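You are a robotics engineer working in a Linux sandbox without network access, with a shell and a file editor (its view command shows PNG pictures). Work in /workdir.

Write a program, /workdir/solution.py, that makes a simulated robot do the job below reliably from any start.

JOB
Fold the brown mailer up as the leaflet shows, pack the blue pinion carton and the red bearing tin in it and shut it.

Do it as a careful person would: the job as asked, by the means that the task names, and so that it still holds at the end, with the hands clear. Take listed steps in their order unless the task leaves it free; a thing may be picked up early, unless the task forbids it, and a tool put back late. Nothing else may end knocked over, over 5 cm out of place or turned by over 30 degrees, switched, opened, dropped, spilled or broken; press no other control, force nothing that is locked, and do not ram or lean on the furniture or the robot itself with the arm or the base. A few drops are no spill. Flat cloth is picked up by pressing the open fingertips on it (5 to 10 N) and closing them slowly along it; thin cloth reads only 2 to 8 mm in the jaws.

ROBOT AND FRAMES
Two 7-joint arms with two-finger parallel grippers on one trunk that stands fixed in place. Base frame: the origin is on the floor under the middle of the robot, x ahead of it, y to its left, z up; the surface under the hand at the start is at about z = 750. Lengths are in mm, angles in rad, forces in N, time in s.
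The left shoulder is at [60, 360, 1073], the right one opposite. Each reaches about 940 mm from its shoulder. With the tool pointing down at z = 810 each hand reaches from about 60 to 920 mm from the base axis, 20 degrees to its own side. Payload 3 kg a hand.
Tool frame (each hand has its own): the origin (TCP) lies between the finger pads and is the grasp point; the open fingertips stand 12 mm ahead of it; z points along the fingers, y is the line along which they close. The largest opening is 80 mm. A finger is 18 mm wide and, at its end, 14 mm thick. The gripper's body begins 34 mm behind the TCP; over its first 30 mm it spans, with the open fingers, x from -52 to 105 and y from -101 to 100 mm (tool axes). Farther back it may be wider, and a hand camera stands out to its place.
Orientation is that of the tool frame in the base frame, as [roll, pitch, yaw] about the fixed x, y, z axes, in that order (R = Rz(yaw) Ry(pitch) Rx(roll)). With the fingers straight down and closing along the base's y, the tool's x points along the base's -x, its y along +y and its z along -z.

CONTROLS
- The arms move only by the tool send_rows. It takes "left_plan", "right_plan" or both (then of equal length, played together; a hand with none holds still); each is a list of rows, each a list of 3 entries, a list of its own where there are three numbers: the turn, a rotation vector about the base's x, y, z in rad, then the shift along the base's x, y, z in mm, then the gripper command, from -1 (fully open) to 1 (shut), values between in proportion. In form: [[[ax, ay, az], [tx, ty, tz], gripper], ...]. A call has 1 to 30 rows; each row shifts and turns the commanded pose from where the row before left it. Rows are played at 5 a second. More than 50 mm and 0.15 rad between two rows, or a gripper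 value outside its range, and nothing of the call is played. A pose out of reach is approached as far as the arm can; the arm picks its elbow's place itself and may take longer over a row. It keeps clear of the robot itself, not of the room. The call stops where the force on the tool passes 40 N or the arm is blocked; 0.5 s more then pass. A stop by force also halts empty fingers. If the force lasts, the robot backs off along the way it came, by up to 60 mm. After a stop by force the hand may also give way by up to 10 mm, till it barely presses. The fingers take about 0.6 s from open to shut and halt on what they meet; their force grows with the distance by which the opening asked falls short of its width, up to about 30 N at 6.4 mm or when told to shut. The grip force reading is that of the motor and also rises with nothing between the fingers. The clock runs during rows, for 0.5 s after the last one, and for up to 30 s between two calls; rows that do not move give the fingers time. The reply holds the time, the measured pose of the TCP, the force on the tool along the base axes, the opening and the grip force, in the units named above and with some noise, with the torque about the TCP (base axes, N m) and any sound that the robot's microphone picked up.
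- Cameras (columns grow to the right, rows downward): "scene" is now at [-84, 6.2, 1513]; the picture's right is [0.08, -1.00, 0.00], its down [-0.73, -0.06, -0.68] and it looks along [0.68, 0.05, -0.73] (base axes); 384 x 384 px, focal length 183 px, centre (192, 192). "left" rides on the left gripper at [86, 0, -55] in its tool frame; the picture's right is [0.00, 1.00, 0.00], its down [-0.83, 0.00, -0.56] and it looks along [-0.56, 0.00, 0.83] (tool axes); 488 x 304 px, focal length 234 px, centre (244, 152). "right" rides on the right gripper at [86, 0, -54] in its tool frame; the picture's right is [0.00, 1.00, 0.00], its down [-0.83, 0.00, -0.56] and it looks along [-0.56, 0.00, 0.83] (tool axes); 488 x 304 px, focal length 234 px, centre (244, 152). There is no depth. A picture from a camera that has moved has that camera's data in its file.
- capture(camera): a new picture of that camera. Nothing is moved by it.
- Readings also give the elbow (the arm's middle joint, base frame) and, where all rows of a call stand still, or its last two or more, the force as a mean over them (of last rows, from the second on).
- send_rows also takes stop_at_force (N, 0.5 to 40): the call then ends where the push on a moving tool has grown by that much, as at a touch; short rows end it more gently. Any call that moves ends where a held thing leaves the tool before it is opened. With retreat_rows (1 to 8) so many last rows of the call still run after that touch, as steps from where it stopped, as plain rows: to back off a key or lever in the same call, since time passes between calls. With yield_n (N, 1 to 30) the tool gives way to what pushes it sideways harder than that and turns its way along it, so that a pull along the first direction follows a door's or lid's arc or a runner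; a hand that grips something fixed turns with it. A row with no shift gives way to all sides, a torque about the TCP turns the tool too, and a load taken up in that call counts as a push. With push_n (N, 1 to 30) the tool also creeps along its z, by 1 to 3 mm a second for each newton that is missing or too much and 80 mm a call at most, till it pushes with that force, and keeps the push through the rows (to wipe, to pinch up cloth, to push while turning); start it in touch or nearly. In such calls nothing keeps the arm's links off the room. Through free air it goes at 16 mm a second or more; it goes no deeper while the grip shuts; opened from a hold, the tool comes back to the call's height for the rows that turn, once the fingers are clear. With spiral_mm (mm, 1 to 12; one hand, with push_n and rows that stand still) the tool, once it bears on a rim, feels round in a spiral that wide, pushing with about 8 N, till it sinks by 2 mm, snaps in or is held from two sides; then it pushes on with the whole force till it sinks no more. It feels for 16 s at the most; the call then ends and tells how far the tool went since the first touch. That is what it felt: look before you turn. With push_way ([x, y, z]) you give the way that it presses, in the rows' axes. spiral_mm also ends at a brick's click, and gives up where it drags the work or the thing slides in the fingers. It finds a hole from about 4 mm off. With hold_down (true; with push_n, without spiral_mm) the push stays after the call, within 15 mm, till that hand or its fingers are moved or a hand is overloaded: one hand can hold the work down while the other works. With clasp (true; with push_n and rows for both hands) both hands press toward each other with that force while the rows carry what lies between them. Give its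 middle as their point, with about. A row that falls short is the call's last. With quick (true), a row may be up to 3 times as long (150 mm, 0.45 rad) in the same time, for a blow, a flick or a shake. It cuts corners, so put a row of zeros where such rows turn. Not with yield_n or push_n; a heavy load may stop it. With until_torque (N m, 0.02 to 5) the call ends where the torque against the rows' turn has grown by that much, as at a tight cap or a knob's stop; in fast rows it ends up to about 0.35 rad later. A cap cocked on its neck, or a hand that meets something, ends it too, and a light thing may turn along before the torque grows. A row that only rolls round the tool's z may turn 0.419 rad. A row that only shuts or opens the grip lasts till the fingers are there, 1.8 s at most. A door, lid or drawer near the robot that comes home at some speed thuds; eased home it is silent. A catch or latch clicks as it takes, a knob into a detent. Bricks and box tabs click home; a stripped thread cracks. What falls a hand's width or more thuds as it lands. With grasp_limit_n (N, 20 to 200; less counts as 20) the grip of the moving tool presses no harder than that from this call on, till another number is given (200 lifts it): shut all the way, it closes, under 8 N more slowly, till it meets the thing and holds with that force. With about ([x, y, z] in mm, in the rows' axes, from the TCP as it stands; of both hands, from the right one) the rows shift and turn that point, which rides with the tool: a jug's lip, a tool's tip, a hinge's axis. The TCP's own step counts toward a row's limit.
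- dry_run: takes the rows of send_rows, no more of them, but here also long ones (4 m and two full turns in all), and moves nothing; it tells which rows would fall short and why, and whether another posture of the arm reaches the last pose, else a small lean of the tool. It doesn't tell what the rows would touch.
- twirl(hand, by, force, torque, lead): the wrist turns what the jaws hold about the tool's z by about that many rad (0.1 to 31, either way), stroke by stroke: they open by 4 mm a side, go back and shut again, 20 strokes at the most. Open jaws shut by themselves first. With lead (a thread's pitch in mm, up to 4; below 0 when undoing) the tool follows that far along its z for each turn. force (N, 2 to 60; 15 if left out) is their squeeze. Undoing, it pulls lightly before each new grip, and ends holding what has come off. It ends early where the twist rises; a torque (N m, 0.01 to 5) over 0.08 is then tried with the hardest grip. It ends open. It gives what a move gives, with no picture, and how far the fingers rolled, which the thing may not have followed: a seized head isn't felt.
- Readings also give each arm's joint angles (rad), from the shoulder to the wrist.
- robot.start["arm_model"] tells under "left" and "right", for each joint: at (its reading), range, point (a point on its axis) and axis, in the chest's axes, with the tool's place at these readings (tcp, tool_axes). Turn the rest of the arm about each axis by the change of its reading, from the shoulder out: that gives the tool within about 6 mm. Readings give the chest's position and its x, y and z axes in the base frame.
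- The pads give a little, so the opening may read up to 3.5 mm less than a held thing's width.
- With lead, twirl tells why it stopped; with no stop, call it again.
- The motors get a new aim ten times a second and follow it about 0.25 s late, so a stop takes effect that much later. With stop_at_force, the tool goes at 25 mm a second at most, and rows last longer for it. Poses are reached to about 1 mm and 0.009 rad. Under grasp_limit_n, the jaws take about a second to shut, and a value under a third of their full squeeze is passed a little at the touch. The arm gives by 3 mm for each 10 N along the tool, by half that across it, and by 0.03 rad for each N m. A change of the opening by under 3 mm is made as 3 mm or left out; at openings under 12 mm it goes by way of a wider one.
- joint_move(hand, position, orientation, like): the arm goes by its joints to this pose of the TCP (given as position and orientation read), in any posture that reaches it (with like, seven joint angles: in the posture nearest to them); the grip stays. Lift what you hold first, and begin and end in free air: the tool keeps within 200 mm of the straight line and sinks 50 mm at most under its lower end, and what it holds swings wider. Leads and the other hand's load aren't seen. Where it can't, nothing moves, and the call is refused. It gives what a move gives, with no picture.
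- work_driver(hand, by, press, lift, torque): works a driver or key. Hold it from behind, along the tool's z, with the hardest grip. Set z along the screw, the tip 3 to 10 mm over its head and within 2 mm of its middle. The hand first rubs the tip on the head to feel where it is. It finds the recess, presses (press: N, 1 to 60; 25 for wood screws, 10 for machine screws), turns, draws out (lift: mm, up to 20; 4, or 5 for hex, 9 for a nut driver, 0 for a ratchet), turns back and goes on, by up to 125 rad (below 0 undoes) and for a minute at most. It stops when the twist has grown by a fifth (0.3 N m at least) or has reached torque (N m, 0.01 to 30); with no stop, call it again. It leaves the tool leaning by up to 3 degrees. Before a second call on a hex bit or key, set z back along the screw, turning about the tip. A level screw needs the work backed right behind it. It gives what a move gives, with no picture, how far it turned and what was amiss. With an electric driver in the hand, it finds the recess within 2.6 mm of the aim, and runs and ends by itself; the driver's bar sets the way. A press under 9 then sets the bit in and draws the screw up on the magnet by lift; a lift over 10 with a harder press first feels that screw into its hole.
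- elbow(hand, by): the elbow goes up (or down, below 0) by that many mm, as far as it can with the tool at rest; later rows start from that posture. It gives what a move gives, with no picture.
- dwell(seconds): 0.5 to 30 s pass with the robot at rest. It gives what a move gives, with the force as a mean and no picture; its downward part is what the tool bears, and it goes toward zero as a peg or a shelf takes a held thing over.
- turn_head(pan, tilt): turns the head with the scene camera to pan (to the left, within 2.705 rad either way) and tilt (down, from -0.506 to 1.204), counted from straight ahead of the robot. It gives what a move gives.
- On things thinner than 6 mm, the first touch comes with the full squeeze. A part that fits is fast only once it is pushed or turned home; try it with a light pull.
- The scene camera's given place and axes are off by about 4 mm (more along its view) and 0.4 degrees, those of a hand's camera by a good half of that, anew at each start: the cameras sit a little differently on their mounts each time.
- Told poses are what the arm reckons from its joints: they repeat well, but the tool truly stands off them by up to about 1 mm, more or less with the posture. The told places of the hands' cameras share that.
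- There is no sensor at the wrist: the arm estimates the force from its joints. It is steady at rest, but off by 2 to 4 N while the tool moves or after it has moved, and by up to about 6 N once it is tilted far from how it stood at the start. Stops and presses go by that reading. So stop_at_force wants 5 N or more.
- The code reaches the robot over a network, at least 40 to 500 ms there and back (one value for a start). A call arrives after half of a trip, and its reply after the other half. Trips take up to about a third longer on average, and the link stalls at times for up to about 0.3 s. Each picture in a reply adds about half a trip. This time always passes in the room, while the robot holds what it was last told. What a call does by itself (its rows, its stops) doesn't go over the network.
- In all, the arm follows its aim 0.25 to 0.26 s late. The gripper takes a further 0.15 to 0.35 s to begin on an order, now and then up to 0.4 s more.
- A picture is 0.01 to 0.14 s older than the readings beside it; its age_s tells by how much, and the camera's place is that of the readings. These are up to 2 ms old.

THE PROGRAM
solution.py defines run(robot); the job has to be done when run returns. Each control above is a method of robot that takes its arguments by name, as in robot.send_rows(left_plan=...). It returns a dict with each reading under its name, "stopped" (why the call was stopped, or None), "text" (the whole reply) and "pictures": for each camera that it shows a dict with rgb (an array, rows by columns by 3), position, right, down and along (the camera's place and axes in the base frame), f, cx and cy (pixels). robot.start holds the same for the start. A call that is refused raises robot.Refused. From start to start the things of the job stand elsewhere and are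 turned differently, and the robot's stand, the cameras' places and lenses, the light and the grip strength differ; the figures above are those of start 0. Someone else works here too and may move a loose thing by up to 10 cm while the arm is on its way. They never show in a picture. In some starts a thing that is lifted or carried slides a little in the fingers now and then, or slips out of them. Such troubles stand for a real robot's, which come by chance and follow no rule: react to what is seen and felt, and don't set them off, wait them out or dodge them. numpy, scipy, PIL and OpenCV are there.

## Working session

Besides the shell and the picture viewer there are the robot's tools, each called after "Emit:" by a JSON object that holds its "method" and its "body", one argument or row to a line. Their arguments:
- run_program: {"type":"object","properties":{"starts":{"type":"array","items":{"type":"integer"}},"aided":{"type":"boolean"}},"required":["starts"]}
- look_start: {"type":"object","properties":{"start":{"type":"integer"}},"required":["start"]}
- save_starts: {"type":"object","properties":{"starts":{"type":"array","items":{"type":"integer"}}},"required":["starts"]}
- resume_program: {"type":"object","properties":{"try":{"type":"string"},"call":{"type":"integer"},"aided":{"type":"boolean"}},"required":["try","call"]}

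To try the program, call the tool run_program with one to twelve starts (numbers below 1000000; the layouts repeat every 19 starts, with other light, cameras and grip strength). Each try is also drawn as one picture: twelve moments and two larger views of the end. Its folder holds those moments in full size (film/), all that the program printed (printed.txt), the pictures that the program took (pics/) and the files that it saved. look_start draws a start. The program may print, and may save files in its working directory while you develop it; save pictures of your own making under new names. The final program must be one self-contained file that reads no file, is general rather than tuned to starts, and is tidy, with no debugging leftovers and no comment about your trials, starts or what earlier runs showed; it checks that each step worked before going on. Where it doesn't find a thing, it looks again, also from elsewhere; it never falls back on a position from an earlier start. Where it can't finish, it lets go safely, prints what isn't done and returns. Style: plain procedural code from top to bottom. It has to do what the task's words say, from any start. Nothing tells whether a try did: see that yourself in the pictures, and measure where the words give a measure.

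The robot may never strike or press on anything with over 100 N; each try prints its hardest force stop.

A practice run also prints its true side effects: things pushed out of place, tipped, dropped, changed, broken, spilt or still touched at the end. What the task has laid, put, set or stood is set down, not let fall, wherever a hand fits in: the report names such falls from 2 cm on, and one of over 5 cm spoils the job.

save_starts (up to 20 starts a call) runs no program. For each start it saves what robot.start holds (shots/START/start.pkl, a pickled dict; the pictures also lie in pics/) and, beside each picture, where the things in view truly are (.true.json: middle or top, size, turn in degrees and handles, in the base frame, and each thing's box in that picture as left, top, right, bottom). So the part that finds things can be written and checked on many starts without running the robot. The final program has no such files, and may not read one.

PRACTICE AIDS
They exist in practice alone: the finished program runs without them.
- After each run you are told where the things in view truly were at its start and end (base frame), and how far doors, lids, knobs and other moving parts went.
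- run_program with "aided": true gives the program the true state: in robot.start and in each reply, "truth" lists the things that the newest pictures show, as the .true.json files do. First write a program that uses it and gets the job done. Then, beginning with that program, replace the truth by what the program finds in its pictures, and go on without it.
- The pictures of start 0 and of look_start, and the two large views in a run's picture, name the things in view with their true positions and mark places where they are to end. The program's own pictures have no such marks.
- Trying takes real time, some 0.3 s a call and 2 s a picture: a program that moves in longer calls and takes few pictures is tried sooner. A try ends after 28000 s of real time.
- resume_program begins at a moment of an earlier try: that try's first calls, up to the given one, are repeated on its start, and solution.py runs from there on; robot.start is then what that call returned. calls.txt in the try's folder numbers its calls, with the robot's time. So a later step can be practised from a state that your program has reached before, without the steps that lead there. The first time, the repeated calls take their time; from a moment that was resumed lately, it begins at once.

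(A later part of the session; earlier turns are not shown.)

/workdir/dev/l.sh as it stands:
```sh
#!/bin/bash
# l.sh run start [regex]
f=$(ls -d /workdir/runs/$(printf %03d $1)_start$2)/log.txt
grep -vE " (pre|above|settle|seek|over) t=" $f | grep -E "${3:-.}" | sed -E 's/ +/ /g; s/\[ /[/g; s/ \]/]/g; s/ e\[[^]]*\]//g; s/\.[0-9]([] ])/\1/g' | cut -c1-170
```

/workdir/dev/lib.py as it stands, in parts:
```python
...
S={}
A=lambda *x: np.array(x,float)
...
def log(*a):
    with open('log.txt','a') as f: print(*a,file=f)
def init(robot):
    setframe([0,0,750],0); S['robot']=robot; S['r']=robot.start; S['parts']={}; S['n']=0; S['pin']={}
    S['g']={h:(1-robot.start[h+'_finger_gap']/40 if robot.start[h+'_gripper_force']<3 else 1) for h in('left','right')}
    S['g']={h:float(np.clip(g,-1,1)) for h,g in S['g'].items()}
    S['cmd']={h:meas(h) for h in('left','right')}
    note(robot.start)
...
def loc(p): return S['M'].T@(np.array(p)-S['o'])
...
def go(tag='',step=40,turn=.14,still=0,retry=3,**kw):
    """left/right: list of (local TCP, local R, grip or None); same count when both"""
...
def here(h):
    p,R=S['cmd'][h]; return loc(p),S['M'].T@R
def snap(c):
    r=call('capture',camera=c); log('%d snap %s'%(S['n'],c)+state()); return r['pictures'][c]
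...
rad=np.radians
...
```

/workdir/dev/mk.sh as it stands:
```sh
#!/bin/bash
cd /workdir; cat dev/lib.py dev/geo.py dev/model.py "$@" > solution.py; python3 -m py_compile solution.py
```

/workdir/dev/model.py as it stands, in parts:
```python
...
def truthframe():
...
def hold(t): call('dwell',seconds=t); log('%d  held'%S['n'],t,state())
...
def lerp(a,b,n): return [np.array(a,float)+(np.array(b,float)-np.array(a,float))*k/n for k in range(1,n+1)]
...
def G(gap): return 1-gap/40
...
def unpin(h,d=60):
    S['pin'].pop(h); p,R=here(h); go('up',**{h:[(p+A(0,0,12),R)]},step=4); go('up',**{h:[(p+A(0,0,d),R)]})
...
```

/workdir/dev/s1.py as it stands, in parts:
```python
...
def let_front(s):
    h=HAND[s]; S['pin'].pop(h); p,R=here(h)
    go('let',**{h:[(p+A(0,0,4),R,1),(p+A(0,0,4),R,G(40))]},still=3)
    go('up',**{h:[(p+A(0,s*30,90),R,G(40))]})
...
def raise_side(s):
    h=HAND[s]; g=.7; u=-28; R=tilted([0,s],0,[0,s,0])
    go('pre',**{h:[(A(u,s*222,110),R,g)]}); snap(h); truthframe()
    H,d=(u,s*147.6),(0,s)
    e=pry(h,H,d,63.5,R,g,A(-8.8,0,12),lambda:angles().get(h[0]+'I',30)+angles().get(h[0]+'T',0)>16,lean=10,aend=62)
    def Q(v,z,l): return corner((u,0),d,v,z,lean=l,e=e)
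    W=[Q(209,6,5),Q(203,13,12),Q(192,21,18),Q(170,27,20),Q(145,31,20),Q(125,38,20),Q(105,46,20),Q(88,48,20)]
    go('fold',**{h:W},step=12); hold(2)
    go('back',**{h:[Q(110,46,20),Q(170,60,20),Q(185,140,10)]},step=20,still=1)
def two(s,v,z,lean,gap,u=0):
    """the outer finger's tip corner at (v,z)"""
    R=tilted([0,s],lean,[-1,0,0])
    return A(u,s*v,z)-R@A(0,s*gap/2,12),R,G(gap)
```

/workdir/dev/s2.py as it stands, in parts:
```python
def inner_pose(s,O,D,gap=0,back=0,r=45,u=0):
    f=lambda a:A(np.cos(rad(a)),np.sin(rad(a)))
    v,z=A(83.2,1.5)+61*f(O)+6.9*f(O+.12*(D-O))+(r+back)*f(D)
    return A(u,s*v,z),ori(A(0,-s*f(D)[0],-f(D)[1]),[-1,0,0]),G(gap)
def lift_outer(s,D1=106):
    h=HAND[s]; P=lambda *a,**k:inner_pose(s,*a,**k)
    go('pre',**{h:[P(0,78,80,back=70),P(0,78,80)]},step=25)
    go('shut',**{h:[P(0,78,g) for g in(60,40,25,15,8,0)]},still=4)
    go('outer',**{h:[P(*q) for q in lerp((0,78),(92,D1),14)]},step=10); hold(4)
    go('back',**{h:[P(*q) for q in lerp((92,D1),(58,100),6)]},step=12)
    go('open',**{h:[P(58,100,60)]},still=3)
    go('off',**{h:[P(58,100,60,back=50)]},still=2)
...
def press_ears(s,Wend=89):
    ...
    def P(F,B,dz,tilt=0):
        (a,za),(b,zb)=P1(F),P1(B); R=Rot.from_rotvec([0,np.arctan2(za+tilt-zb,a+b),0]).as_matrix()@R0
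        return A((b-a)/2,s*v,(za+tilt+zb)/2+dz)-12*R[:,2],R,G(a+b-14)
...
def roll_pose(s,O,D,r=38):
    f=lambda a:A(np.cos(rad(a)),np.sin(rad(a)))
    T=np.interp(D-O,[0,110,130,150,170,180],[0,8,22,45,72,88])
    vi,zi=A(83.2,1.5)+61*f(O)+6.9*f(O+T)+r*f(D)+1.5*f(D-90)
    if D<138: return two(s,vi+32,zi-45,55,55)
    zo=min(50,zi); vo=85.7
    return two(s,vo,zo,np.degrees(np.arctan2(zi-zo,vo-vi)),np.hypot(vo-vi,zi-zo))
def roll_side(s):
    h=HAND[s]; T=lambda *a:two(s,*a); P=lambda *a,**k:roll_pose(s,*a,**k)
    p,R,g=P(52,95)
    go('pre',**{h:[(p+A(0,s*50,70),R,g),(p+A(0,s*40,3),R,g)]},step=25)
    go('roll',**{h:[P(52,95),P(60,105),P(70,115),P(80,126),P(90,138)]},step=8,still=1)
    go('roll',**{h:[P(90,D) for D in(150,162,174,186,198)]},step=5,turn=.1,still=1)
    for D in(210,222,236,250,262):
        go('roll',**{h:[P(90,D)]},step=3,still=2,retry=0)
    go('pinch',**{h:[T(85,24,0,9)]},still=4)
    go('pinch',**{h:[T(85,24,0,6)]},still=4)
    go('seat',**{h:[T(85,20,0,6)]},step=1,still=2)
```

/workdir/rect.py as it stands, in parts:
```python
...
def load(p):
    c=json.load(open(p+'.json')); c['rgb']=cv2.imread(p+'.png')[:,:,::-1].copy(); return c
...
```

Emit:
{"method": "resume_program", "body": {
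  "try": "022_start5",
  "call": 56,
  "aided": true
}}

```text
start 5: the program ran to its end; ended at 377 s after 96 calls; force stops 2, the hardest at 40 N; side effects: none; picture: runs/027_start5/film.png
truly, at the start (base frame, mm): brown mailer middle [434.0, -8.0, 751.0], turned -94.0 degrees; blue pinion carton middle [538.0, 269.0, 759.0], turned 21.0 degrees; brown mailer inside top [438.0, -8.0, 753.0], turned -94.0 degrees; red bearing tin middle [535.0, -203.0, 758.0], turned -56.0 degrees; brown mailer left inner wall middle [447.0, 172.0, 751.0], turned to -0.0 degrees (shut 90.0, open 0.0); brown mailer left wall top middle [444.0, 140.0, 751.0], turned to -0.0 degrees (shut 90.0, open 0.0); brown mailer left back ear middle [521.0, 89.0, 751.0], turned to 0.0 degrees (shut 90.0, open 0.0); brown mailer left outer wall middle [442.0, 106.0, 751.0], turned to -0.0 degrees (shut 90.0, open 0.0); brown mailer left lid wing middle [603.0, 75.0, 751.0], turned to 0.0 degrees (shut 90.0, open 0.0); brown mailer right lid wing middle [589.0, -113.0, 751.0], turned to 0.0 degrees (shut 90.0, open 0.0); parts scale middle [665.0, -500.0, 759.0], turned -90.0 degrees; yellow club t-shirt middle [511.0, 462.0, 802.0], its own corners (two of the hem, then the upper outer ends) [[631.0, 483.0, 805.0], [628.0, 418.0, 800.0], [541.0, 391.0, 801.0], [545.0, 534.0, 803.0]], the middle of its top edge [636.0, 462.0, 799.0], 27% lying open; brown mailer right back ear middle [507.0, -116.0, 751.0], turned to 0.0 degrees (shut 90.0, open 0.0); brown mailer right inner wall middle [421.0, -188.0, 751.0], turned to -0.0 degrees (shut 90.0, open 0.0); brown mailer left front ear middle [361.0, 100.0, 751.0], turned to -0.0 degrees (shut 90.0, open 0.0);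 folded yellow club t-shirt middle [531.0, 469.0, 781.0], turned -89.0 degrees
truly, at the end (base frame, mm): brown mailer middle [434.0, -4.0, 751.0], turned -93.0 degrees; blue pinion carton middle [538.0, 269.0, 759.0], turned 21.0 degrees; brown mailer inside top [438.0, -5.0, 753.0], turned -93.0 degrees; red bearing tin middle [535.0, -203.0, 758.0], turned -56.0 degrees; brown mailer left inner wall middle [439.0, 89.0, 816.0], turned to 76.9 degrees (shut 90.0, open 0.0); brown mailer left wall top middle [441.0, 117.0, 803.0], turned to 32.8 degrees (shut 90.0, open 0.0); brown mailer left front ear middle [401.0, 78.0, 785.0], turned to 88.5 degrees (shut 90.0, open 0.0); brown mailer left back ear middle [479.0, 74.0, 787.0], turned to 88.7 degrees (shut 90.0, open 0.0); brown mailer left outer wall middle [440.0, 98.0, 776.0], turned to 51.7 degrees (shut 90.0, open 0.0); brown mailer right front ear middle [393.0, -83.0, 785.0], turned to 87.2 degrees (shut 90.0, open 0.0); brown mailer right back ear middle [470.0, -88.0, 787.0], turned to 85.6 degrees (shut 90.0, open 0.0); brown mailer front wall middle [375.0, -1.0, 781.0], turned to 74.8 degrees (shut 90.0, open 0.0); brown mailer left lid wing middle [558.0, 84.0, 828.0], turned to -1.2 degrees (shut 90.0, open 0.0); brown mailer back wall middle [496.0, -8.0, 780.0], turned to 70.0 degrees (shut 90.0, open 0.0); brown mailer right outer wall middle [429.0, -118.0, 752.0], turned to 0.6 degrees (shut 90.0, open 0.0); brown mailer right lid wing middle [548.0, -105.0, 828.0], turned to -1.3 degrees (shut 90.0, open 0.0)
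truly, parts that move: brown mailer left inner wall turns from 90 (shut) to 0 (open) degrees: -0 at the start, -0 to 135.2 on the way, 76.9 at the end; brown mailer left wall top turns from 90 (shut) to 0 (open) degrees: -0 at the start, -0.3 to 60.3 on the way, 32.8 at the end; brown mailer left back ear turns from 90 (shut) to 0 (open) degrees: 0 at the start, 0 to 157.6 on the way, 88.7 at the end; brown mailer left outer wall turns from 90 (shut) to 0 (open) degrees: -0 at the start, -0.1 to 90.6 on the way, 51.7 at the end; brown mailer left lid wing turns from 90 (shut) to 0 (open) degrees: 0 at the start, -1.3 to 0.1 on the way, -1.2 at the end; brown mailer right lid wing turns from 90 (shut) to 0 (open) degrees: 0 at the start, -1.5 to 0 on the way, -1.3 at the end; brown mailer right back ear turns from 90 (shut) to 0 (open) degrees: 0 at the start, 0 to 152.9 on the way, 85.6 at the end; brown mailer right inner wall turns from 90 (shut) to 0 (open) degrees: -0 at the start, -0 to -0 on the way, -0 at the end
```

```bash
cd /workdir; dev/l.sh 27 5 | grep -vE " (ready|touch|down|hold|held|up|bite|let|snap) " | sed -E 's/tuck=2. //; s/lw=-. //;s/rw=-. //; s/Lid=-.. //; s/rT=1 //' | cut -c1-160; ls runs/027_start5/pics | grep png
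```

```text
frame 434 -7 -3 n=9 res 0.7
frame 434 -7 -3 n=8 res 0.7
frame 433 -6 -3 n=11 res 0.5
7 ear t=160 r p[-20 -99 45] F[-1 -0 0] g0 F=88 B=66 rfe=87 | 1 0 2 y1 t0
8 ear t=162 r p[-25 -61 45] F[0 0. 0] g0 F=87 B=66 rfe=155 | 1 0 2 y0 t0
10 back t=169 r p[-20 -119 120] F[-0 -1 -0] g0 F=87 B=66 rfe=90 | 1 0 2 y0 t0
12 ear t=176 r p[32 -95 53] F[0 -2 -0] g0 F=87 B=83 rfe=90 rbe=93 | 1 0 1 y0 t0
 CLEARANCE ear 9.631399912093627
13 ear t=178 r p[33. -57 39] F[-0 -1 1] g0 F=87 B=69 rfe=90 rbe=153 | 1 0 1 y0 t0
15 back t=185 r p[32 -115 128] F[-0 -0. -0] g0 F=87 B=61 rfe=90 rbe=88 | 1 0 2 y0 t0
frame 434 -5 -2 n=10 res 0.5
frame 433 -6 -3 n=13 res 0.7
25 ear t=210 l p[-20. 97 46] F[-1 1 1.] g0 F=87 B=62 lfe=90 rfe=89 rbe=88 | 0 -1 2 y-1 t0
26 ear t=212 l p[-25. 59 46.] F[1 0 0.] g0 F=86 B=62 lfe=155 rfe=89 rbe=88 | 0 -1 2 y0 t0
28 back t=219 l p[-20. 117 121] F[-0 -0 -0] g0 F=86 B=62 lfe=89 rfe=89 rbe=88 | 0 0 2 y0 t0
30 ear t=226 l p[37 95 54] F[-0 1 0] g0 F=87 B=82 lfe=89 rfe=89 lbe=94 rbe=88 | 0 0 2 y0 t0
 CLEARANCE ear 10.260585809518478
31 ear t=228 l p[36 56 39] F[-0 0 1] g0 F=86 B=68 lfe=89 rfe=89 lbe=158 rbe=88 | 0 -1 1 y0 t0
33 back t=235 l p[38 114 128] F[0 -0 -0] g0 F=87 B=61 lfe=89 rfe=89 lbe=90 rbe=88 | 0 0 2 y0 t0
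frame 433 -6 -3 n=13 res 0.7
 table at 0.30
41 lift t=252 l p[-28 183 61] F[-1 0 -0] g11 F=87 B=61 lfe=89 rfe=89 lbe=90 rbe=88 lO=1 lT=1 lI=1 | 0 -2 1 y0 t0
48 lift t=266 l p[-28. 188. 64.] F[-4 7 10.] g11 F=86 B=61 lfe=89 rfe=89 lbe=90 rbe=88 lT=2 lI=60 | 0 -2 2 y-1 t0
50 fold t=271 l p[-27 180 46] F[-0 3 3] g11 STOP stopped in row 9 (left hand): limit at 40 N ; reset F=86 B=61 lfe=89 rfe=89 lbe=90 rbe=88 lT=5 lI=60 | 1 -4 2 y
51 repin t=273 r p[-53 -55 54] F[-1 -5 14] g2 F=86 B=61 lfe=89 rfe=89 lbe=90 rbe=88 lO=2 lT=8 lI=57 | 2 -2 1 y-1 t0
52 fold t=276 l p[-28 101 56] F[-1 0 1] g10 F=86 B=61 lfe=89 rfe=89 lbe=90 rbe=88 lO=4 lT=9 lI=132 | 2 -1 2 y-1 t0
54 back t=282 l p[-27 196 149] F[-0 0 -0] g10 F=86 B=61 lfe=89 rfe=89 lbe=90 rbe=88 lT=1 lI=75 | 1 0 2 y0 t0
56 shut t=290 l p[0. 161. 46] F[-0 -0 0] g2 F=86 B=61 lfe=89 rfe=89 lbe=90 rbe=88 lT=2 lI=76 | 1 0 2 y0 t0
57 outer t=294 l p[-0 70. 112] F[1 4 3] g2 F=86 B=61 lfe=93 rfe=89 lbe=90 rbe=88 lO=91 lI=17 | 1 1 2 y0 t0
59 back t=302 l p[-0 111 103] F[-0 1 1] g2 F=86 B=61 lfe=89 rfe=89 lbe=90 rbe=88 lO=58 lI=43 | -0 1 2 y0 t0
60 open t=304 l p[-0 111 103] F[-0 -0 -0] g60 F=86 B=61 lfe=89 rfe=89 lbe=90 rbe=88 lO=50 lI=42 | -0 1 1 y0 t0
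61 off t=306 l p[0 103. 152] F[-1 -0 -0] g60 F=86 B=61 lfe=89 rfe=89 lbe=90 rbe=88 lO=50 lI=42 | -0 1 1 y0 t0
frame 434 -5 -2 n=12 res 0.7
67 land t=317 r p[16 -82 76] F[1 -0 5] g72 F=75 B=61 lfe=89 rfe=89 lbe=90 rbe=88 lO=50 lI=42 | -0 0 2 y-0 t1
68 back t=319 r p[1 -82 77.] F[0 -1 3] g72 F=75 B=75 lfe=89 rfe=89 lbe=90 rbe=88 lO=50 lI=42 | -0 0 1 y-0 t0
69 level t=321 r p[0 -82 74] F[0 -1 8] g72 F=75 B=75 lfe=89 rfe=90 lbe=90 rbe=88 lO=50 lI=42 | -0 0 1 y-0 t0
70 ears t=323 r p[0 -82 73] F[0 -1 9] g65 F=78 B=78 lfe=89 rfe=90 lbe=90 rbe=88 lO=50 lI=42 | -0 0 1 y-0 t0
71 ears t=324 r p[0 -82 73] F[0 -2. 8] g57 F=82 B=82 lfe=89 rfe=90 lbe=90 rbe=89 lO=50 lI=42 | -0 0 1 y-0 t0
72 ears t=326 r p[0 -82 72] F[-0 -1 10] g50 F=85 B=86 lfe=89 rfe=91 lbe=90 rbe=88 lO=50 lI=42 | -0 0 1 y-0 t0
73 ears t=328 r p[0 -82 71] F[0 -1 9] g43 F=89 B=89 lfe=89 rfe=91 lbe=90 rbe=88 lO=50 lI=42 | -0 0 1 y-0 t0
74 ears t=330 r p[0 -82 70] F[0. -0 14] g43 F=89 B=89 lfe=89 rfe=91 lbe=90 rbe=88 lO=50 lI=42 | -0 0 2 y-0 t0
77 roll t=338 l p[-0 81 79] F[-0 0 1] g55 F=89 B=88 lfe=89 rfe=90 lbe=90 rbe=88 lO=88 lT=2 lI=54 | -0 0 2 y-0 t0
78 roll t=342 l p[-0 69 64] F[-0 -0. 1.] g40 F=89 B=88 lfe=89 rfe=90 lbe=90 rbe=88 lO=89 lT=7 lI=104 | -0 0 1 y-0 t0
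79 roll t=344 l p[-0 67 61] F[-1. 0 1] g37 F=89 B=88 lfe=89 rfe=90 lbe=90 rbe=88 lO=89 lT=8 lI=114 | -0 0 1 y-0 t0
80 roll t=346 l p[-0 68 54] F[-1 0 1] g35 F=89 B=88 lfe=89 rfe=90 lbe=90 rbe=88 lO=89 lT=8 lI=124 | -0 0 1 y-0 t0
81 roll t=348 l p[-0 71 47] F[-1 -0 2] g29 F=89 B=89 lfe=89 rfe=90 lbe=90 rbe=88 lO=90 lT=9 lI=135 | -0 0 1 y-0 t0
82 roll t=351 l p[-0 74 40] F[-1 -1 1] g22 F=90 B=89 lfe=90 rfe=90 lbe=90 rbe=88 lO=90 lT=23 lI=135 | -0 0 1 y-0 t0
83 roll t=353 l p[-0 76 39.] F[-2. -3 4] g17 F=90 B=89 lfe=90 rfe=90 lbe=90 rbe=88 lO=90 lT=34 lI=131 | -0 0 1 y-0 t0
84 pinch t=354 l p[-0 79 37] F[-1 2 -0] g12 STOP stopped in row 3 (right hand): limit at 40 N ; reset F=90 B=89 lfe=90 rfe=91 lbe=90 rbe=90 lO=90 lT=48 lI=126 r
85 repin t=356 r p[0 -82 70] F[-1 1 14] g43 F=90 B=89 lfe=90 rfe=91 lbe=90 rbe=90 lO=90 lT=51 lI=124 | 1 0 2 y-0 t0
86 pinch t=358 l p[-0 80. 36] F[0 2 1] g10 F=90 B=89 lfe=90 rfe=90 lbe=90 rbe=89 lO=90 lT=54 lI=123 | 1 0 1 y-0 t0
87 pinch t=360 l p[-0 80 37.] F[-0 -0 -0] g9 F=90 B=89 lfe=90 rfe=90 lbe=90 rbe=89 lO=90 lT=59 lI=120 | 1 0 2 y-0 t0
88 seat t=363 l p[-0 80 36.] F[-2 1 7] g9 F=90 B=89 lfe=90 rfe=90 lbe=90 rbe=88 lO=90 lT=60 lI=120 | 1 0 1 y-0 t0
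91 open t=370 l p[-0 80 36] F[-1 -0 0.] g40 F=90 B=89 lfe=89 rfe=89 lbe=89 rbe=88 lO=89 lT=47 lI=112 | 1 0 1 y-0 t0
082_right.png
105_left.png
124_left.png
159_right.png
170_right.png
186_left.png
190_left.png
193_right.png
```

```bash
cd /workdir; cat > dev/e16.py <<'E'

def run(robot):
    init(robot); truthframe(); S['pin']['right']=(S['cmd']['right'][0]-A(0,0,5),S['cmd']['right'][1])
    h='left'; T=lambda *a:two(1,*a)
    go('close',left=[T(85.7,26,0,13)],still=3)
    for z in(22,20,18,16,14): go('seat',left=[T(85.7,z,0,13)],step=1,still=2,retry=0)
    go('pinch',left=[T(85,15,0,8)],still=4)
    p,R=here('left'); go('open',left=[(p,R,G(40))],still=3); go('up',left=[(p+A(0,0,70),R)],still=3); snap('left')
    unpin('right'); snap('right'); hold(5)
E
dev/mk.sh dev/s1.py dev/s2.py dev/e16.py; sed -n '138,140p' runs/027_start5/calls.txt
```

```text
138 350.9 s send_rows
139 352.7 s send_rows
140 354.1 s send_rows
```

Emit:
{"method": "resume_program", "body": {
  "try": "027_start5",
  "call": 139,
  "aided": true
}}

```text
start 5: the program ran to its end; ended at 383 s after 14 calls; force stops 1, the hardest at 40 N; side effects: none; picture: runs/028_start5/film.png
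truly, at the start (base frame, mm): brown mailer middle [434.0, -8.0, 751.0], turned -94.0 degrees; blue pinion carton middle [538.0, 269.0, 759.0], turned 21.0 degrees; brown mailer inside top [438.0, -8.0, 753.0], turned -94.0 degrees; red bearing tin middle [535.0, -203.0, 758.0], turned -56.0 degrees; brown mailer left inner wall middle [447.0, 172.0, 751.0], turned to -0.0 degrees (shut 90.0, open 0.0); brown mailer left wall top middle [444.0, 140.0, 751.0], turned to -0.0 degrees (shut 90.0, open 0.0); brown mailer left back ear middle [521.0, 89.0, 751.0], turned to 0.0 degrees (shut 90.0, open 0.0); brown mailer left outer wall middle [442.0, 106.0, 751.0], turned to -0.0 degrees (shut 90.0, open 0.0); brown mailer left lid wing middle [603.0, 75.0, 751.0], turned to 0.0 degrees (shut 90.0, open 0.0); brown mailer right lid wing middle [589.0, -113.0, 751.0], turned to 0.0 degrees (shut 90.0, open 0.0); parts scale middle [665.0, -500.0, 759.0], turned -90.0 degrees; yellow club t-shirt middle [511.0, 462.0, 802.0], its own corners (two of the hem, then the upper outer ends) [[631.0, 483.0, 805.0], [628.0, 418.0, 800.0], [541.0, 391.0, 801.0], [545.0, 534.0, 803.0]], the middle of its top edge [636.0, 462.0, 799.0], 27% lying open; brown mailer right back ear middle [507.0, -116.0, 751.0], turned to 0.0 degrees (shut 90.0, open 0.0); brown mailer right inner wall middle [421.0, -188.0, 751.0], turned to -0.0 degrees (shut 90.0, open 0.0); brown mailer left front ear middle [361.0, 100.0, 751.0], turned to -0.0 degrees (shut 90.0, open 0.0); folded yellow club t-shirt middle [531.0, 469.0, 781.0], turned -89.0 degrees
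truly, at the end (base frame, mm): brown mailer middle [435.0, -1.0, 751.0], turned -93.0 degrees; blue pinion carton middle [538.0, 269.0, 759.0], turned 21.0 degrees; brown mailer inside top [439.0, -1.0, 753.0], turned -93.0 degrees; red bearing tin middle [535.0, -203.0, 758.0], turned -56.0 degrees; brown mailer left inner wall middle [441.0, 93.0, 817.0], turned to 76.9 degrees (shut 90.0, open 0.0); brown mailer left wall top middle [443.0, 120.0, 803.0], turned to 30.1 degrees (shut 90.0, open 0.0); brown mailer left front ear middle [403.0, 82.0, 785.0], turned to 88.5 degrees (shut 90.0, open 0.0); brown mailer left back ear middle [480.0, 77.0, 787.0], turned to 88.5 degrees (shut 90.0, open 0.0); brown mailer left outer wall middle [442.0, 101.0, 776.0], turned to 51.7 degrees (shut 90.0, open 0.0); brown mailer right back ear middle [471.0, -85.0, 786.0], turned to 84.8 degrees (shut 90.0, open 0.0); brown mailer right front ear middle [393.0, -80.0, 785.0], turned to 85.7 degrees (shut 90.0, open 0.0); brown mailer front wall middle [376.0, 3.0, 781.0], turned to 74.8 degrees (shut 90.0, open 0.0); brown mailer back wall middle [497.0, -5.0, 780.0], turned to 70.0 degrees (shut 90.0, open 0.0); brown mailer left lid wing middle [559.0, 86.0, 828.0], turned to -1.2 degrees (shut 90.0, open 0.0); brown mailer right lid wing middle [548.0, -102.0, 828.0], turned to -1.3 degrees (shut 90.0, open 0.0); brown mailer right outer wall middle [429.0, -115.0, 752.0], turned to 0.7 degrees (shut 90.0, open 0.0)
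truly, parts that move: brown mailer left inner wall turns from 90 (shut) to 0 (open) degrees: -0 at the start, -0 to 135.2 on the way, 76.9 at the end; brown mailer left wall top turns from 90 (shut) to 0 (open) degrees: -0 at the start, -0.3 to 54.8 on the way, 30.1 at the end; brown mailer left back ear turns from 90 (shut) to 0 (open) degrees: 0 at the start, 0 to 157.6 on the way, 88.5 at the end; brown mailer left outer wall turns from 90 (shut) to 0 (open) degrees: -0 at the start, -0.1 to 90.6 on the way, 51.7 at the end; brown mailer left lid wing turns from 90 (shut) to 0 (open) degrees: 0 at the start, -1.3 to 0.1 on the way, -1.2 at the end; brown mailer right lid wing turns from 90 (shut) to 0 (open) degrees: 0 at the start, -1.5 to 0 on the way, -1.3 at the end; brown mailer right back ear turns from 90 (shut) to 0 (open) degrees: 0 at the start, 0 to 152.9 on the way, 84.8 at the end; brown mailer right inner wall turns from 90 (shut) to 0 (open) degrees: -0 at the start, -0 to -0 on the way, -0 at the end
```

```bash
cd /workdir; dev/l.sh 28 5 | sed -E 's/tuck=2. //; s/lw=-. //;s/rw=-. //; s/Lid=-.. //; s/rT=1 //; s/lfe.*rbe=.. //' | cut -c1-190; ls runs/028_start5/pics | grep png
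```

```text
frame 434 -4 -3 n=12 res 0.7
1 close t=354 l p[0 79 37] F[-1 -3 2] g14 F=90 B=89 lO=90 lT=43 lI=128 | 0 2 1 y-0 t0
2 seat t=357 l p[0 79 34] F[1 -1 4] g12 F=90 B=89 lO=90 lT=50 lI=124 | 0 2 1 y-0 t0
3 seat t=358 l p[0 80 34] F[0 1. 0] g12 STOP stopped in row 1 (left hand): the held thing left the tool; reset F=90 B=89 lO=90 lT=50 lI=123 rw
4 seat t=361 l p[0 79 34.] F[-1 4 9] g13 F=90 B=89 lO=90 lT=50 lI=123 | 0 2 1 y-1 t0
5 seat t=363 l p[0 79 33] F[-3 6 14] g13 F=90 B=89 lO=90 lT=50 lI=123 | 0 2 1 y-1 t0
6 seat t=365 l p[0 79 33] F[-4. 5 19] g13 F=89 B=89 lO=90 lT=52 lI=120 | 0 2 1 y-1 t0
7 pinch t=367 l p[1 80 33] F[-2 5 17.] g10 F=89 B=89 lO=90 lT=55 lI=122 | 1 2 1 y-1 t0
8 open t=370 l p[0 80 34] F[0 1 2] g40 F=89 B=89 lO=90 lT=45 lI=113 | 0 2 1 y-0 t0
9 up t=373 l p[0. 80 97] F[-1 -0 -0] g40 B=89 lO=52 lT=30 lI=77 rO=1 | 0 4 2 y-0 t1
10 snap left B=89 lO=52 lT=30 lI=77 rO=1 | 0 4 2 y-0 t0
11 up t=375 r p[1 -82 82] F[-0 -0 0] g43 F=75 B=70 lO=52 lT=30 lI=77 rO=1 | 0 4 1 y-0 t0
12 up t=376 r p[0 -83 129] F[0. -0 0] g43 F=75 B=70 lO=52 lT=30 lI=77 rO=1 | 0 4 1 y-0 t0
13 snap right F=75 B=70 lO=52 lT=30 lI=77 rO=1 | 0 4 1 y-0 t0
14 held 5 F=75 B=70 lO=52 lT=30 lI=77 rO=1 | 0 4 1 y-0 t0
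191_left.png
194_right.png
```

```bash
cd /workdir; python3 - <<'E'
import json,glob
for f in ['shots/5/pics/000_scene.true.json','shots/5/pics/000_left.true.json','shots/5/pics/000_right.true.json']:
    for t in json.load(open(f))['things']:
        if 'left' in t['name'] or t['name'] in('brown mailer','brown mailer inside') or 'front wall' in t['name']:
            print({k:v for k,v in t.items() if k not in('box',)})
    print()
E
```

```text
{'name': 'brown mailer', 'centre': [434.0, -8.0, 751.0], 'size': [166.0, 103.0, 3.0], 'yaw': -94.0, 'tilt': 0, 'foot_top_z': [750.0, 753.0]}
{'name': 'brown mailer inside', 'top': [438.0, -8.0, 753.0], 'size': [122.0, 76.0], 'yaw': -94.0}
{'name': 'brown mailer left inner wall', 'centre': [447.0, 172.0, 751.0], 'handles': [[448.0, 195.0, 751.0]], 'moves': 'turns', 'axis': [1.0, -0.07, 0.0], 'pivot': [444.0, 143.0, 751.0], 'now': -0.0, 'shut_open': [90.0, 0.0]}
{'name': 'brown mailer left wall top', 'centre': [444.0, 140.0, 751.0], 'moves': 'turns', 'axis': [1.0, -0.07, 0.0], 'pivot': [444.0, 136.0, 751.0], 'now': -0.0, 'shut_open': [90.0, 0.0]}
{'name': 'brown mailer left back ear', 'centre': [521.0, 89.0, 751.0], 'handles': [[519.0, 106.0, 751.0]], 'moves': 'turns', 'axis': [1.0, -0.07, 0.0], 'pivot': [522.0, 66.0, 751.0], 'now': 0.0, 'shut_open': [90.0, 0.0]}
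{'name': 'brown mailer left outer wall', 'centre': [442.0, 106.0, 751.0], 'moves': 'turns', 'axis': [1.0, -0.07, 0.0], 'pivot': [440.0, 75.0, 751.0], 'now': -0.0, 'shut_open': [90.0, 0.0]}
{'name': 'brown mailer left lid wing', 'centre': [603.0, 75.0, 751.0], 'handles': [[614.0, 96.0, 751.0]], 'moves': 'turns', 'axis': [1.0, -0.07, 0.0], 'pivot': [599.0, 53.0, 751.0], 'now': 0.0, 'shut_open': [90.0, 0.0]}
{'name': 'brown mailer left front ear', 'centre': [361.0, 100.0, 751.0], 'handles': [[366.0, 117.0, 751.0]], 'moves': 'turns', 'axis': [1.0, -0.07, 0.0], 'pivot': [357.0, 78.0, 751.0], 'now': -0.0, 'shut_open': [90.0, 0.0]}

{'name': 'brown mailer', 'centre': [434.0, -8.0, 751.0], 'size': [166.0, 103.0, 3.0], 'yaw': -94.0, 'tilt': 0, 'foot_top_z': [750.0, 753.0]}
{'name': 'brown mailer inside', 'top': [438.0, -8.0, 753.0], 'size': [122.0, 76.0], 'yaw': -94.0}
{'name': 'brown mailer left inner wall', 'centre': [447.0, 172.0, 751.0], 'handles': [[448.0, 195.0, 751.0]], 'moves': 'turns', 'axis': [1.0, -0.07, 0.0], 'pivot': [444.0, 143.0, 751.0], 'now': -0.0, 'shut_open': [90.0, 0.0]}
{'name': 'brown mailer left wall top', 'centre': [444.0, 140.0, 751.0], 'moves': 'turns', 'axis': [1.0, -0.07, 0.0], 'pivot': [444.0, 136.0, 751.0], 'now': -0.0, 'shut_open': [90.0, 0.0]}
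{'name': 'brown mailer left back ear', 'centre': [521.0, 89.0, 751.0], 'handles': [[519.0, 106.0, 751.0]], 'moves': 'turns', 'axis': [1.0, -0.07, 0.0], 'pivot': [522.0, 66.0, 751.0], 'now': 0.0, 'shut_open': [90.0, 0.0]}
{'name': 'brown mailer left outer wall', 'centre': [442.0, 106.0, 751.0], 'moves': 'turns', 'axis': [1.0, -0.07, 0.0], 'pivot': [440.0, 75.0, 751.0], 'now': -0.0, 'shut_open': [90.0, 0.0]}
{'name': 'brown mailer left lid wing', 'centre': [603.0, 75.0, 751.0], 'handles': [[614.0, 96.0, 751.0]], 'moves': 'turns', 'axis': [1.0, -0.07, 0.0], 'pivot': [599.0, 53.0, 751.0], 'now': 0.0, 'shut_open': [90.0, 0.0]}
{'name': 'brown mailer left front ear', 'centre': [361.0, 100.0, 751.0], 'handles': [[366.0, 117.0, 751.0]], 'moves': 'turns', 'axis': [1.0, -0.07, 0.0], 'pivot': [357.0, 78.0, 751.0], 'now': -0.0, 'shut_open': [90.0, 0.0]}

{'name': 'brown mailer', 'centre': [434.0, -8.0, 751.0], 'size': [166.0, 103.0, 3.0], 'yaw': -94.0, 'tilt': 0, 'foot_top_z': [750.0, 753.0]}
{'name': 'brown mailer inside', 'top': [438.0, -8.0, 753.0], 'size': [122.0, 76.0], 'yaw': -94.0}
{'name': 'brown mailer left inner wall', 'centre': [447.0, 172.0, 751.0], 'handles': [[448.0, 195.0, 751.0]], 'moves': 'turns', 'axis': [1.0, -0.07, 0.0], 'pivot': [444.0, 143.0, 751.0], 'now': -0.0, 'shut_open': [90.0, 0.0]}
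{'name': 'brown mailer left wall top', 'centre': [444.0, 140.0, 751.0], 'moves': 'turns', 'axis': [1.0, -0.07, 0.0], 'pivot': [444.0, 136.0, 751.0], 'now': -0.0, 'shut_open': [90.0, 0.0]}
{'name': 'brown mailer left back ear', 'centre': [521.0, 89.0, 751.0], 'handles': [[519.0, 106.0, 751.0]], 'moves': 'turns', 'axis': [1.0, -0.07, 0.0], 'pivot': [522.0, 66.0, 751.0], 'now': 0.0, 'shut_open': [90.0, 0.0]}
{'name': 'brown mailer left outer wall', 'centre': [442.0, 106.0, 751.0], 'moves': 'turns', 'axis': [1.0, -0.07, 0.0], 'pivot': [440.0, 75.0, 751.0], 'now': -0.0, 'shut_open': [90.0, 0.0]}
{'name': 'brown mailer left lid wing', 'centre': [603.0, 75.0, 751.0], 'handles': [[614.0, 96.0, 751.0]], 'moves': 'turns', 'axis': [1.0, -0.07, 0.0], 'pivot': [599.0, 53.0, 751.0], 'now': 0.0, 'shut_open': [90.0, 0.0]}
{'name': 'brown mailer left front ear', 'centre': [361.0, 100.0, 751.0], 'handles': [[366.0, 117.0, 751.0]], 'moves': 'turns', 'axis': [1.0, -0.07, 0.0], 'pivot': [357.0, 78.0, 751.0], 'now': -0.0, 'shut_open': [90.0, 0.0]}
```

View /workdir/runs/028_start5/pics/191_left.png

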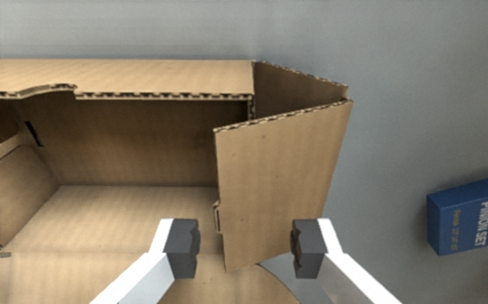

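```bash
cd /workdir; python3 - <<'E'
from PIL import Image
im=Image.open('runs/028_start5/pics/191_left.png')
a=im.crop((180,170,260,280)).resize((480,660),Image.BICUBIC); b=im.crop((0,90,80,200)).resize((480,660),Image.BICUBIC)
o=Image.new('RGB',(960,660)); o.paste(a,(0,0)); o.paste(b,(480,0)); o.save('/tmp/z.png')
E
cat > dev/e16.py <<'E'

def run(robot):
    init(robot); truthframe(); S['pin']['right']=(S['cmd']['right'][0]-A(0,0,5),S['cmd']['right'][1])
    h='left'; T=lambda *a:two(1,*a)
    def say():
        t=S['now'].get('brown mailer left inner wall'); log('     ',t['now'],loc(t['centre']),loc(t['handles'][0]),S['r']['left_gripper_force'],S['now']['brown mailer left wall top']['now'])
    go('close',left=[T(85.7,26,0,14)],still=3); say()
    for z in(18,15,12,9): go('seat',left=[T(85.7,z,0,14)],step=1,still=2,retry=0); say()
    for g in(10,6,2): go('pinch',left=[T(85,9,0,g)],still=4,retry=0); say()
    p,R=here('left'); go('open',left=[(p,R,G(40))],still=3); go('up',left=[(p+A(0,0,70),R)],still=3); snap('left')
    unpin('right'); snap('right'); hold(5)
E
dev/mk.sh dev/s1.py dev/s2.py dev/e16.py
```

```text
(no output)
```

View /tmp/z.png

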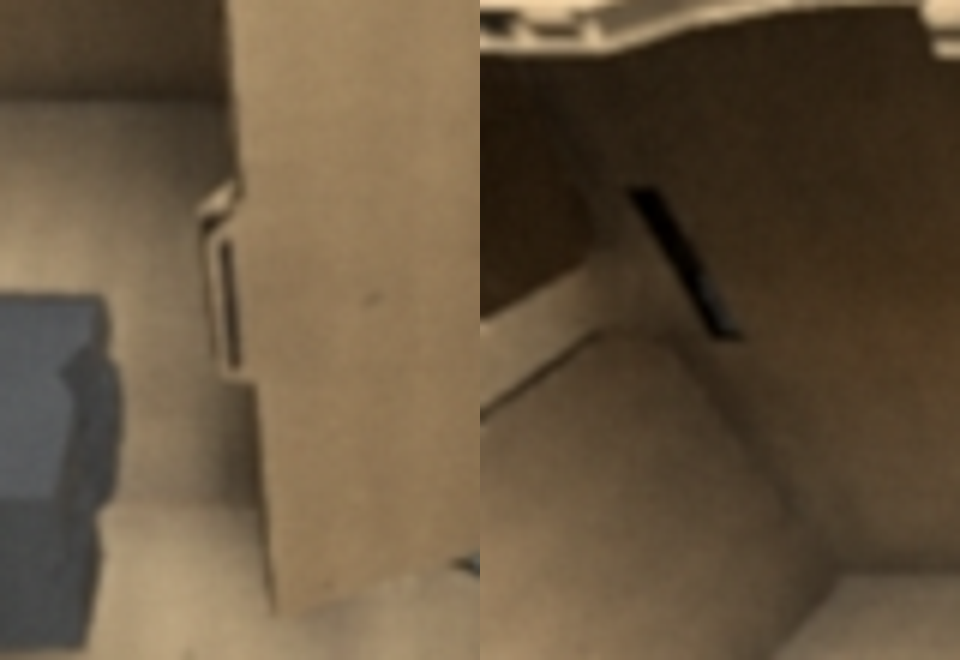

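Emit:
{"method": "resume_program", "body": {
  "try": "027_start5",
  "call": 139,
  "aided": true
}}

```text
start 5: the program ran to its end; ended at 388 s after 15 calls; force stops 0; side effects: none; picture: runs/029_start5/film.png
truly, at the start (base frame, mm): brown mailer middle [434.0, -8.0, 751.0], turned -94.0 degrees; blue pinion carton middle [538.0, 269.0, 759.0], turned 21.0 degrees; brown mailer inside top [438.0, -8.0, 753.0], turned -94.0 degrees; red bearing tin middle [535.0, -203.0, 758.0], turned -56.0 degrees; brown mailer left inner wall middle [447.0, 172.0, 751.0], turned to -0.0 degrees (shut 90.0, open 0.0); brown mailer left wall top middle [444.0, 140.0, 751.0], turned to -0.0 degrees (shut 90.0, open 0.0); brown mailer left back ear middle [521.0, 89.0, 751.0], turned to 0.0 degrees (shut 90.0, open 0.0); brown mailer left outer wall middle [442.0, 106.0, 751.0], turned to -0.0 degrees (shut 90.0, open 0.0); brown mailer left lid wing middle [603.0, 75.0, 751.0], turned to 0.0 degrees (shut 90.0, open 0.0); brown mailer right lid wing middle [589.0, -113.0, 751.0], turned to 0.0 degrees (shut 90.0, open 0.0); parts scale middle [665.0, -500.0, 759.0], turned -90.0 degrees; yellow club t-shirt middle [511.0, 462.0, 802.0], its own corners (two of the hem, then the upper outer ends) [[631.0, 483.0, 805.0], [628.0, 418.0, 800.0], [541.0, 391.0, 801.0], [545.0, 534.0, 803.0]], the middle of its top edge [636.0, 462.0, 799.0], 27% lying open; brown mailer right back ear middle [507.0, -116.0, 751.0], turned to 0.0 degrees (shut 90.0, open 0.0); brown mailer right inner wall middle [421.0, -188.0, 751.0], turned to -0.0 degrees (shut 90.0, open 0.0); brown mailer left front ear middle [361.0, 100.0, 751.0], turned to -0.0 degrees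 (shut 90.0, open 0.0); folded yellow club t-shirt middle [531.0, 469.0, 781.0], turned -89.0 degrees
truly, at the end (base frame, mm): brown mailer middle [435.0, -1.0, 751.0], turned -93.0 degrees; blue pinion carton middle [538.0, 269.0, 759.0], turned 21.0 degrees; brown mailer inside top [439.0, -2.0, 753.0], turned -93.0 degrees; red bearing tin middle [535.0, -203.0, 758.0], turned -56.0 degrees; brown mailer left inner wall middle [441.0, 90.0, 812.0], turned to 76.8 degrees (shut 90.0, open 0.0); brown mailer left wall top middle [442.0, 119.0, 803.0], turned to 39.4 degrees (shut 90.0, open 0.0); brown mailer left front ear middle [403.0, 81.0, 785.0], turned to 88.2 degrees (shut 90.0, open 0.0); brown mailer left back ear middle [480.0, 77.0, 787.0], turned to 88.3 degrees (shut 90.0, open 0.0); brown mailer left outer wall middle [441.0, 101.0, 776.0], turned to 51.8 degrees (shut 90.0, open 0.0); brown mailer right back ear middle [471.0, -85.0, 787.0], turned to 85.7 degrees (shut 90.0, open 0.0); brown mailer right front ear middle [393.0, -80.0, 785.0], turned to 86.4 degrees (shut 90.0, open 0.0); brown mailer front wall middle [376.0, 2.0, 781.0], turned to 74.8 degrees (shut 90.0, open 0.0); brown mailer back wall middle [497.0, -5.0, 780.0], turned to 70.1 degrees (shut 90.0, open 0.0); brown mailer left lid wing middle [559.0, 86.0, 828.0], turned to -1.2 degrees (shut 90.0, open 0.0); brown mailer right lid wing middle [548.0, -103.0, 828.0], turned to -1.3 degrees (shut 90.0, open 0.0); brown mailer right outer wall middle [428.0, -115.0, 752.0], turned to 0.7 degrees (shut 90.0, open 0.0)
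truly, parts that move: brown mailer left inner wall turns from 90 (shut) to 0 (open) degrees: -0 at the start, -0 to 131.1 on the way, 76.8 at the end; brown mailer left wall top turns from 90 (shut) to 0 (open) degrees: -0 at the start, -0 to 74.7 on the way, 39.4 at the end; brown mailer left back ear turns from 90 (shut) to 0 (open) degrees: 0 at the start, 0 to 90.2 on the way, 88.3 at the end; brown mailer left outer wall turns from 90 (shut) to 0 (open) degrees: -0 at the start, -0 to 90.5 on the way, 51.8 at the end; brown mailer left lid wing turns from 90 (shut) to 0 (open) degrees: 0 at the start, -1.2 to 0 on the way, -1.2 at the end; brown mailer right lid wing turns from 90 (shut) to 0 (open) degrees: 0 at the start, -1.3 to 0 on the way, -1.3 at the end; brown mailer right back ear turns from 90 (shut) to 0 (open) degrees: 0 at the start, 0 to 91.1 on the way, 85.7 at the end; brown mailer right inner wall turns from 90 (shut) to 0 (open) degrees: -0 at the start, -0 to -0 on the way, -0 at the end
```

```bash
cd /workdir; dev/l.sh 29 5 | sed -E 's/tuck=2. //; s/lw=-. //;s/rw=-. //; s/Lid=-.. //; s/rT=1 //; s/lfe.*rbe=.. //' | cut -c1-190; ls runs/029_start5/pics | grep png
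```

```text
frame 434 -4 -3 n=12 res 0.7
1 close t=354 l p[-0 78 37] F[-2 -4 2] g14 F=90 B=89 lO=90 lT=42 lI=128 | 0 2 1 y-0 t0
 127 [0 74 38.] [0 70 16.] 4 42.4
2 seat t=357 l p[0 79 33] F[-0 1 0] g14 STOP stopped in row 7 (left hand): the held thing left the tool; reset F=90 B=89 lO=90 lT=48 lI=124 rw
 124 [0 75 38.] [0 72 15.] 2 47.8
3 seat t=360 l p[1 78 33] F[-3 8 17.] g14 F=90 B=89 lO=90 lT=52 lI=120 | 0 2 1 y-0 t0
 119 [0 74 37.] [0 71 15.] 4 52.1
4 seat t=362 l p[1 78 33] F[-4 7. 21] g15 F=89 B=89 lO=90 lT=57 lI=115 | 0 2 1 y-0 t0
 114 [0 74 37.] [0 71 15.] 6 57.0
5 seat t=364 l p[1 78 31] F[-6 8 28] g16 F=89 B=89 lO=89 lT=75 lI=97 | 0 2 1 y-0 t0
 97 [0 73 35.] [0 70 13.] 8 74.7
6 pinch t=366 l p[1 78 31] F[-5 5 26] g15 F=89 B=89 lO=89 lT=74 lI=98 | 0 2 1 y-0 t0
 97 [0 74 35.] [0 70 13.] 15 74.4
7 pinch t=368 l p[1 78 31] F[-5 0 25] g15 F=89 B=89 lO=89 lT=74 lI=99 | 0 2 1 y-0 t0
 98 [0 74 35.] [0 71 13.] 27 73.9
8 pinch t=371 l p[1 79 31] F[-4. -4 22] g14 F=89 B=89 lO=89 lT=73 lI=100 | 0 2 1 y-0 t0
 100 [0 74 35.] [0 71 13.] 27 73.1
9 open t=374 l p[1 80 33] F[-0 -0 1] g40 F=89 B=89 lO=89 lT=58 lI=102 rO=1 | 0 -0 1 y-0 t0
10 up t=376 l p[-0 84. 91] F[-0 -0 -0] g39 F=88 B=88 lO=52 lT=39 lI=77 rO=1 | 0 3 3 y-0 t1
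11 snap left B=88 lO=52 lT=39 lI=77 rO=1 | 0 3 3 y-0 t1
12 up t=379 r p[1 -83 81] F[0. -0 0] g43 F=75 B=70 lO=52 lT=39 lI=77 rO=1 | 0 4 1 y-0 t0
13 up t=381 r p[1 -83 130] F[-0 -0 0.] g43 F=75 B=70 lO=52 lT=39 lI=77 rO=1 | 0 4 1 y-0 t0
14 snap right F=75 B=70 lO=52 lT=39 lI=77 rO=1 | 0 4 1 y-0 t0
15 held 5 F=75 B=70 lO=52 lT=39 lI=77 rO=1 | 0 4 1 y-0 t0
193_left.png
196_right.png
```

```bash
cd /workdir; python3 - <<'E'
s=open('dev/s1.py').read()
a=s.index("    W=[Q(209,6,5)"); b=s.index("def two(")
s=s[:a]+'''    def arc(D,l,r=46):
        T=max(0,D-133); f=lambda a:A(np.cos(rad(a)),np.sin(rad(a)))
        return Q(*(A(144.2,1.5)+6.9*f(T)+r*f(D)+1.5*f(D-90)),l)
    go('fold',**{h:[Q(209,6,5),Q(203,13,12)]+[arc(D,20,48) for D in np.linspace(38,133,8)]},step=12)
    go('flat',**{h:[arc(145,20),arc(157,16),arc(168,10),arc(179,3)]},step=8); hold(3)
    go('back',**{h:[arc(160,15),arc(135,20),arc(110,20),arc(85,20),Q(180,60,20),Q(185,140,10)]},step=20,still=1)
'''+s[b:]
open('dev/s1.py','w').write(s)
s=open('dev/s2.py').read()
s=s.replace("[P(0,78,80,back=70),P(0,78,80)]","[P(0,88,80,back=70),P(0,88,80)]").replace("P(0,78,g)","P(0,88,g)").replace("lerp((0,78)","lerp((0,88)").replace(".12*(D-O)",".25*(D-O)")
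s=s.replace("T=np.interp(D-O,[0,110,130,150,170,180],[0,8,22,45,72,88])","T=min(65,.45*(D-O))")
s=s[:s.index("    go('pinch',**{h:[T(85,24,0,9)]}")]+'''    go('pinch',**{h:[T(85,26,0,9)]},still=4)
    go('pinch',**{h:[T(85,26,0,6)]},still=4)
    go('ease',**{h:[T(85.7,26,0,12)]},still=4)
'''
open('dev/s2.py','w').write(s)
E
cat > dev/e15.py <<'E'

def run(robot):
    init(robot); truthframe(); S['pin']['right']=(S['cmd']['right'][0]-A(0,0,4),S['cmd']['right'][1])
    raise_side(1); lift_outer(1)
    go('pre',left=[(A(0,170,170),V,G(60))])
    let_front(-1); snap('right'); truthframe(); press_ears(-1); snap('right'); roll_side(1); snap('left'); hold(1)
    p,R=here('left'); go('open',left=[(p,R,G(40))],still=3); go('up',left=[(p+A(0,0,70),R)],still=3); snap('left')
    unpin('right'); snap('right')
E
dev/mk.sh dev/s1.py dev/s2.py dev/e15.py; grep -E "^3[3-5] " runs/027_start5/log.txt | cut -c1-60;  sed -n '88,91p' runs/027_start5/calls.txt
```

```text
33 back t=235 l p[ 38.1 114.4 128.3] e[ 0.7 -1.1  0.3] F[ 0.
34 pre t=238 l p[-28.7 220.9 110.7] e[-0.7 -1.1  0.7] F[ 0.1
35 snap left F=87 B=61 lfe=89 rfe=89 lbe=90 rbe=88 | 0 0 1 y
88 231.5 s dwell
89 234.7 s send_rows
90 238.1 s send_rows
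91 238.6 s capture
```

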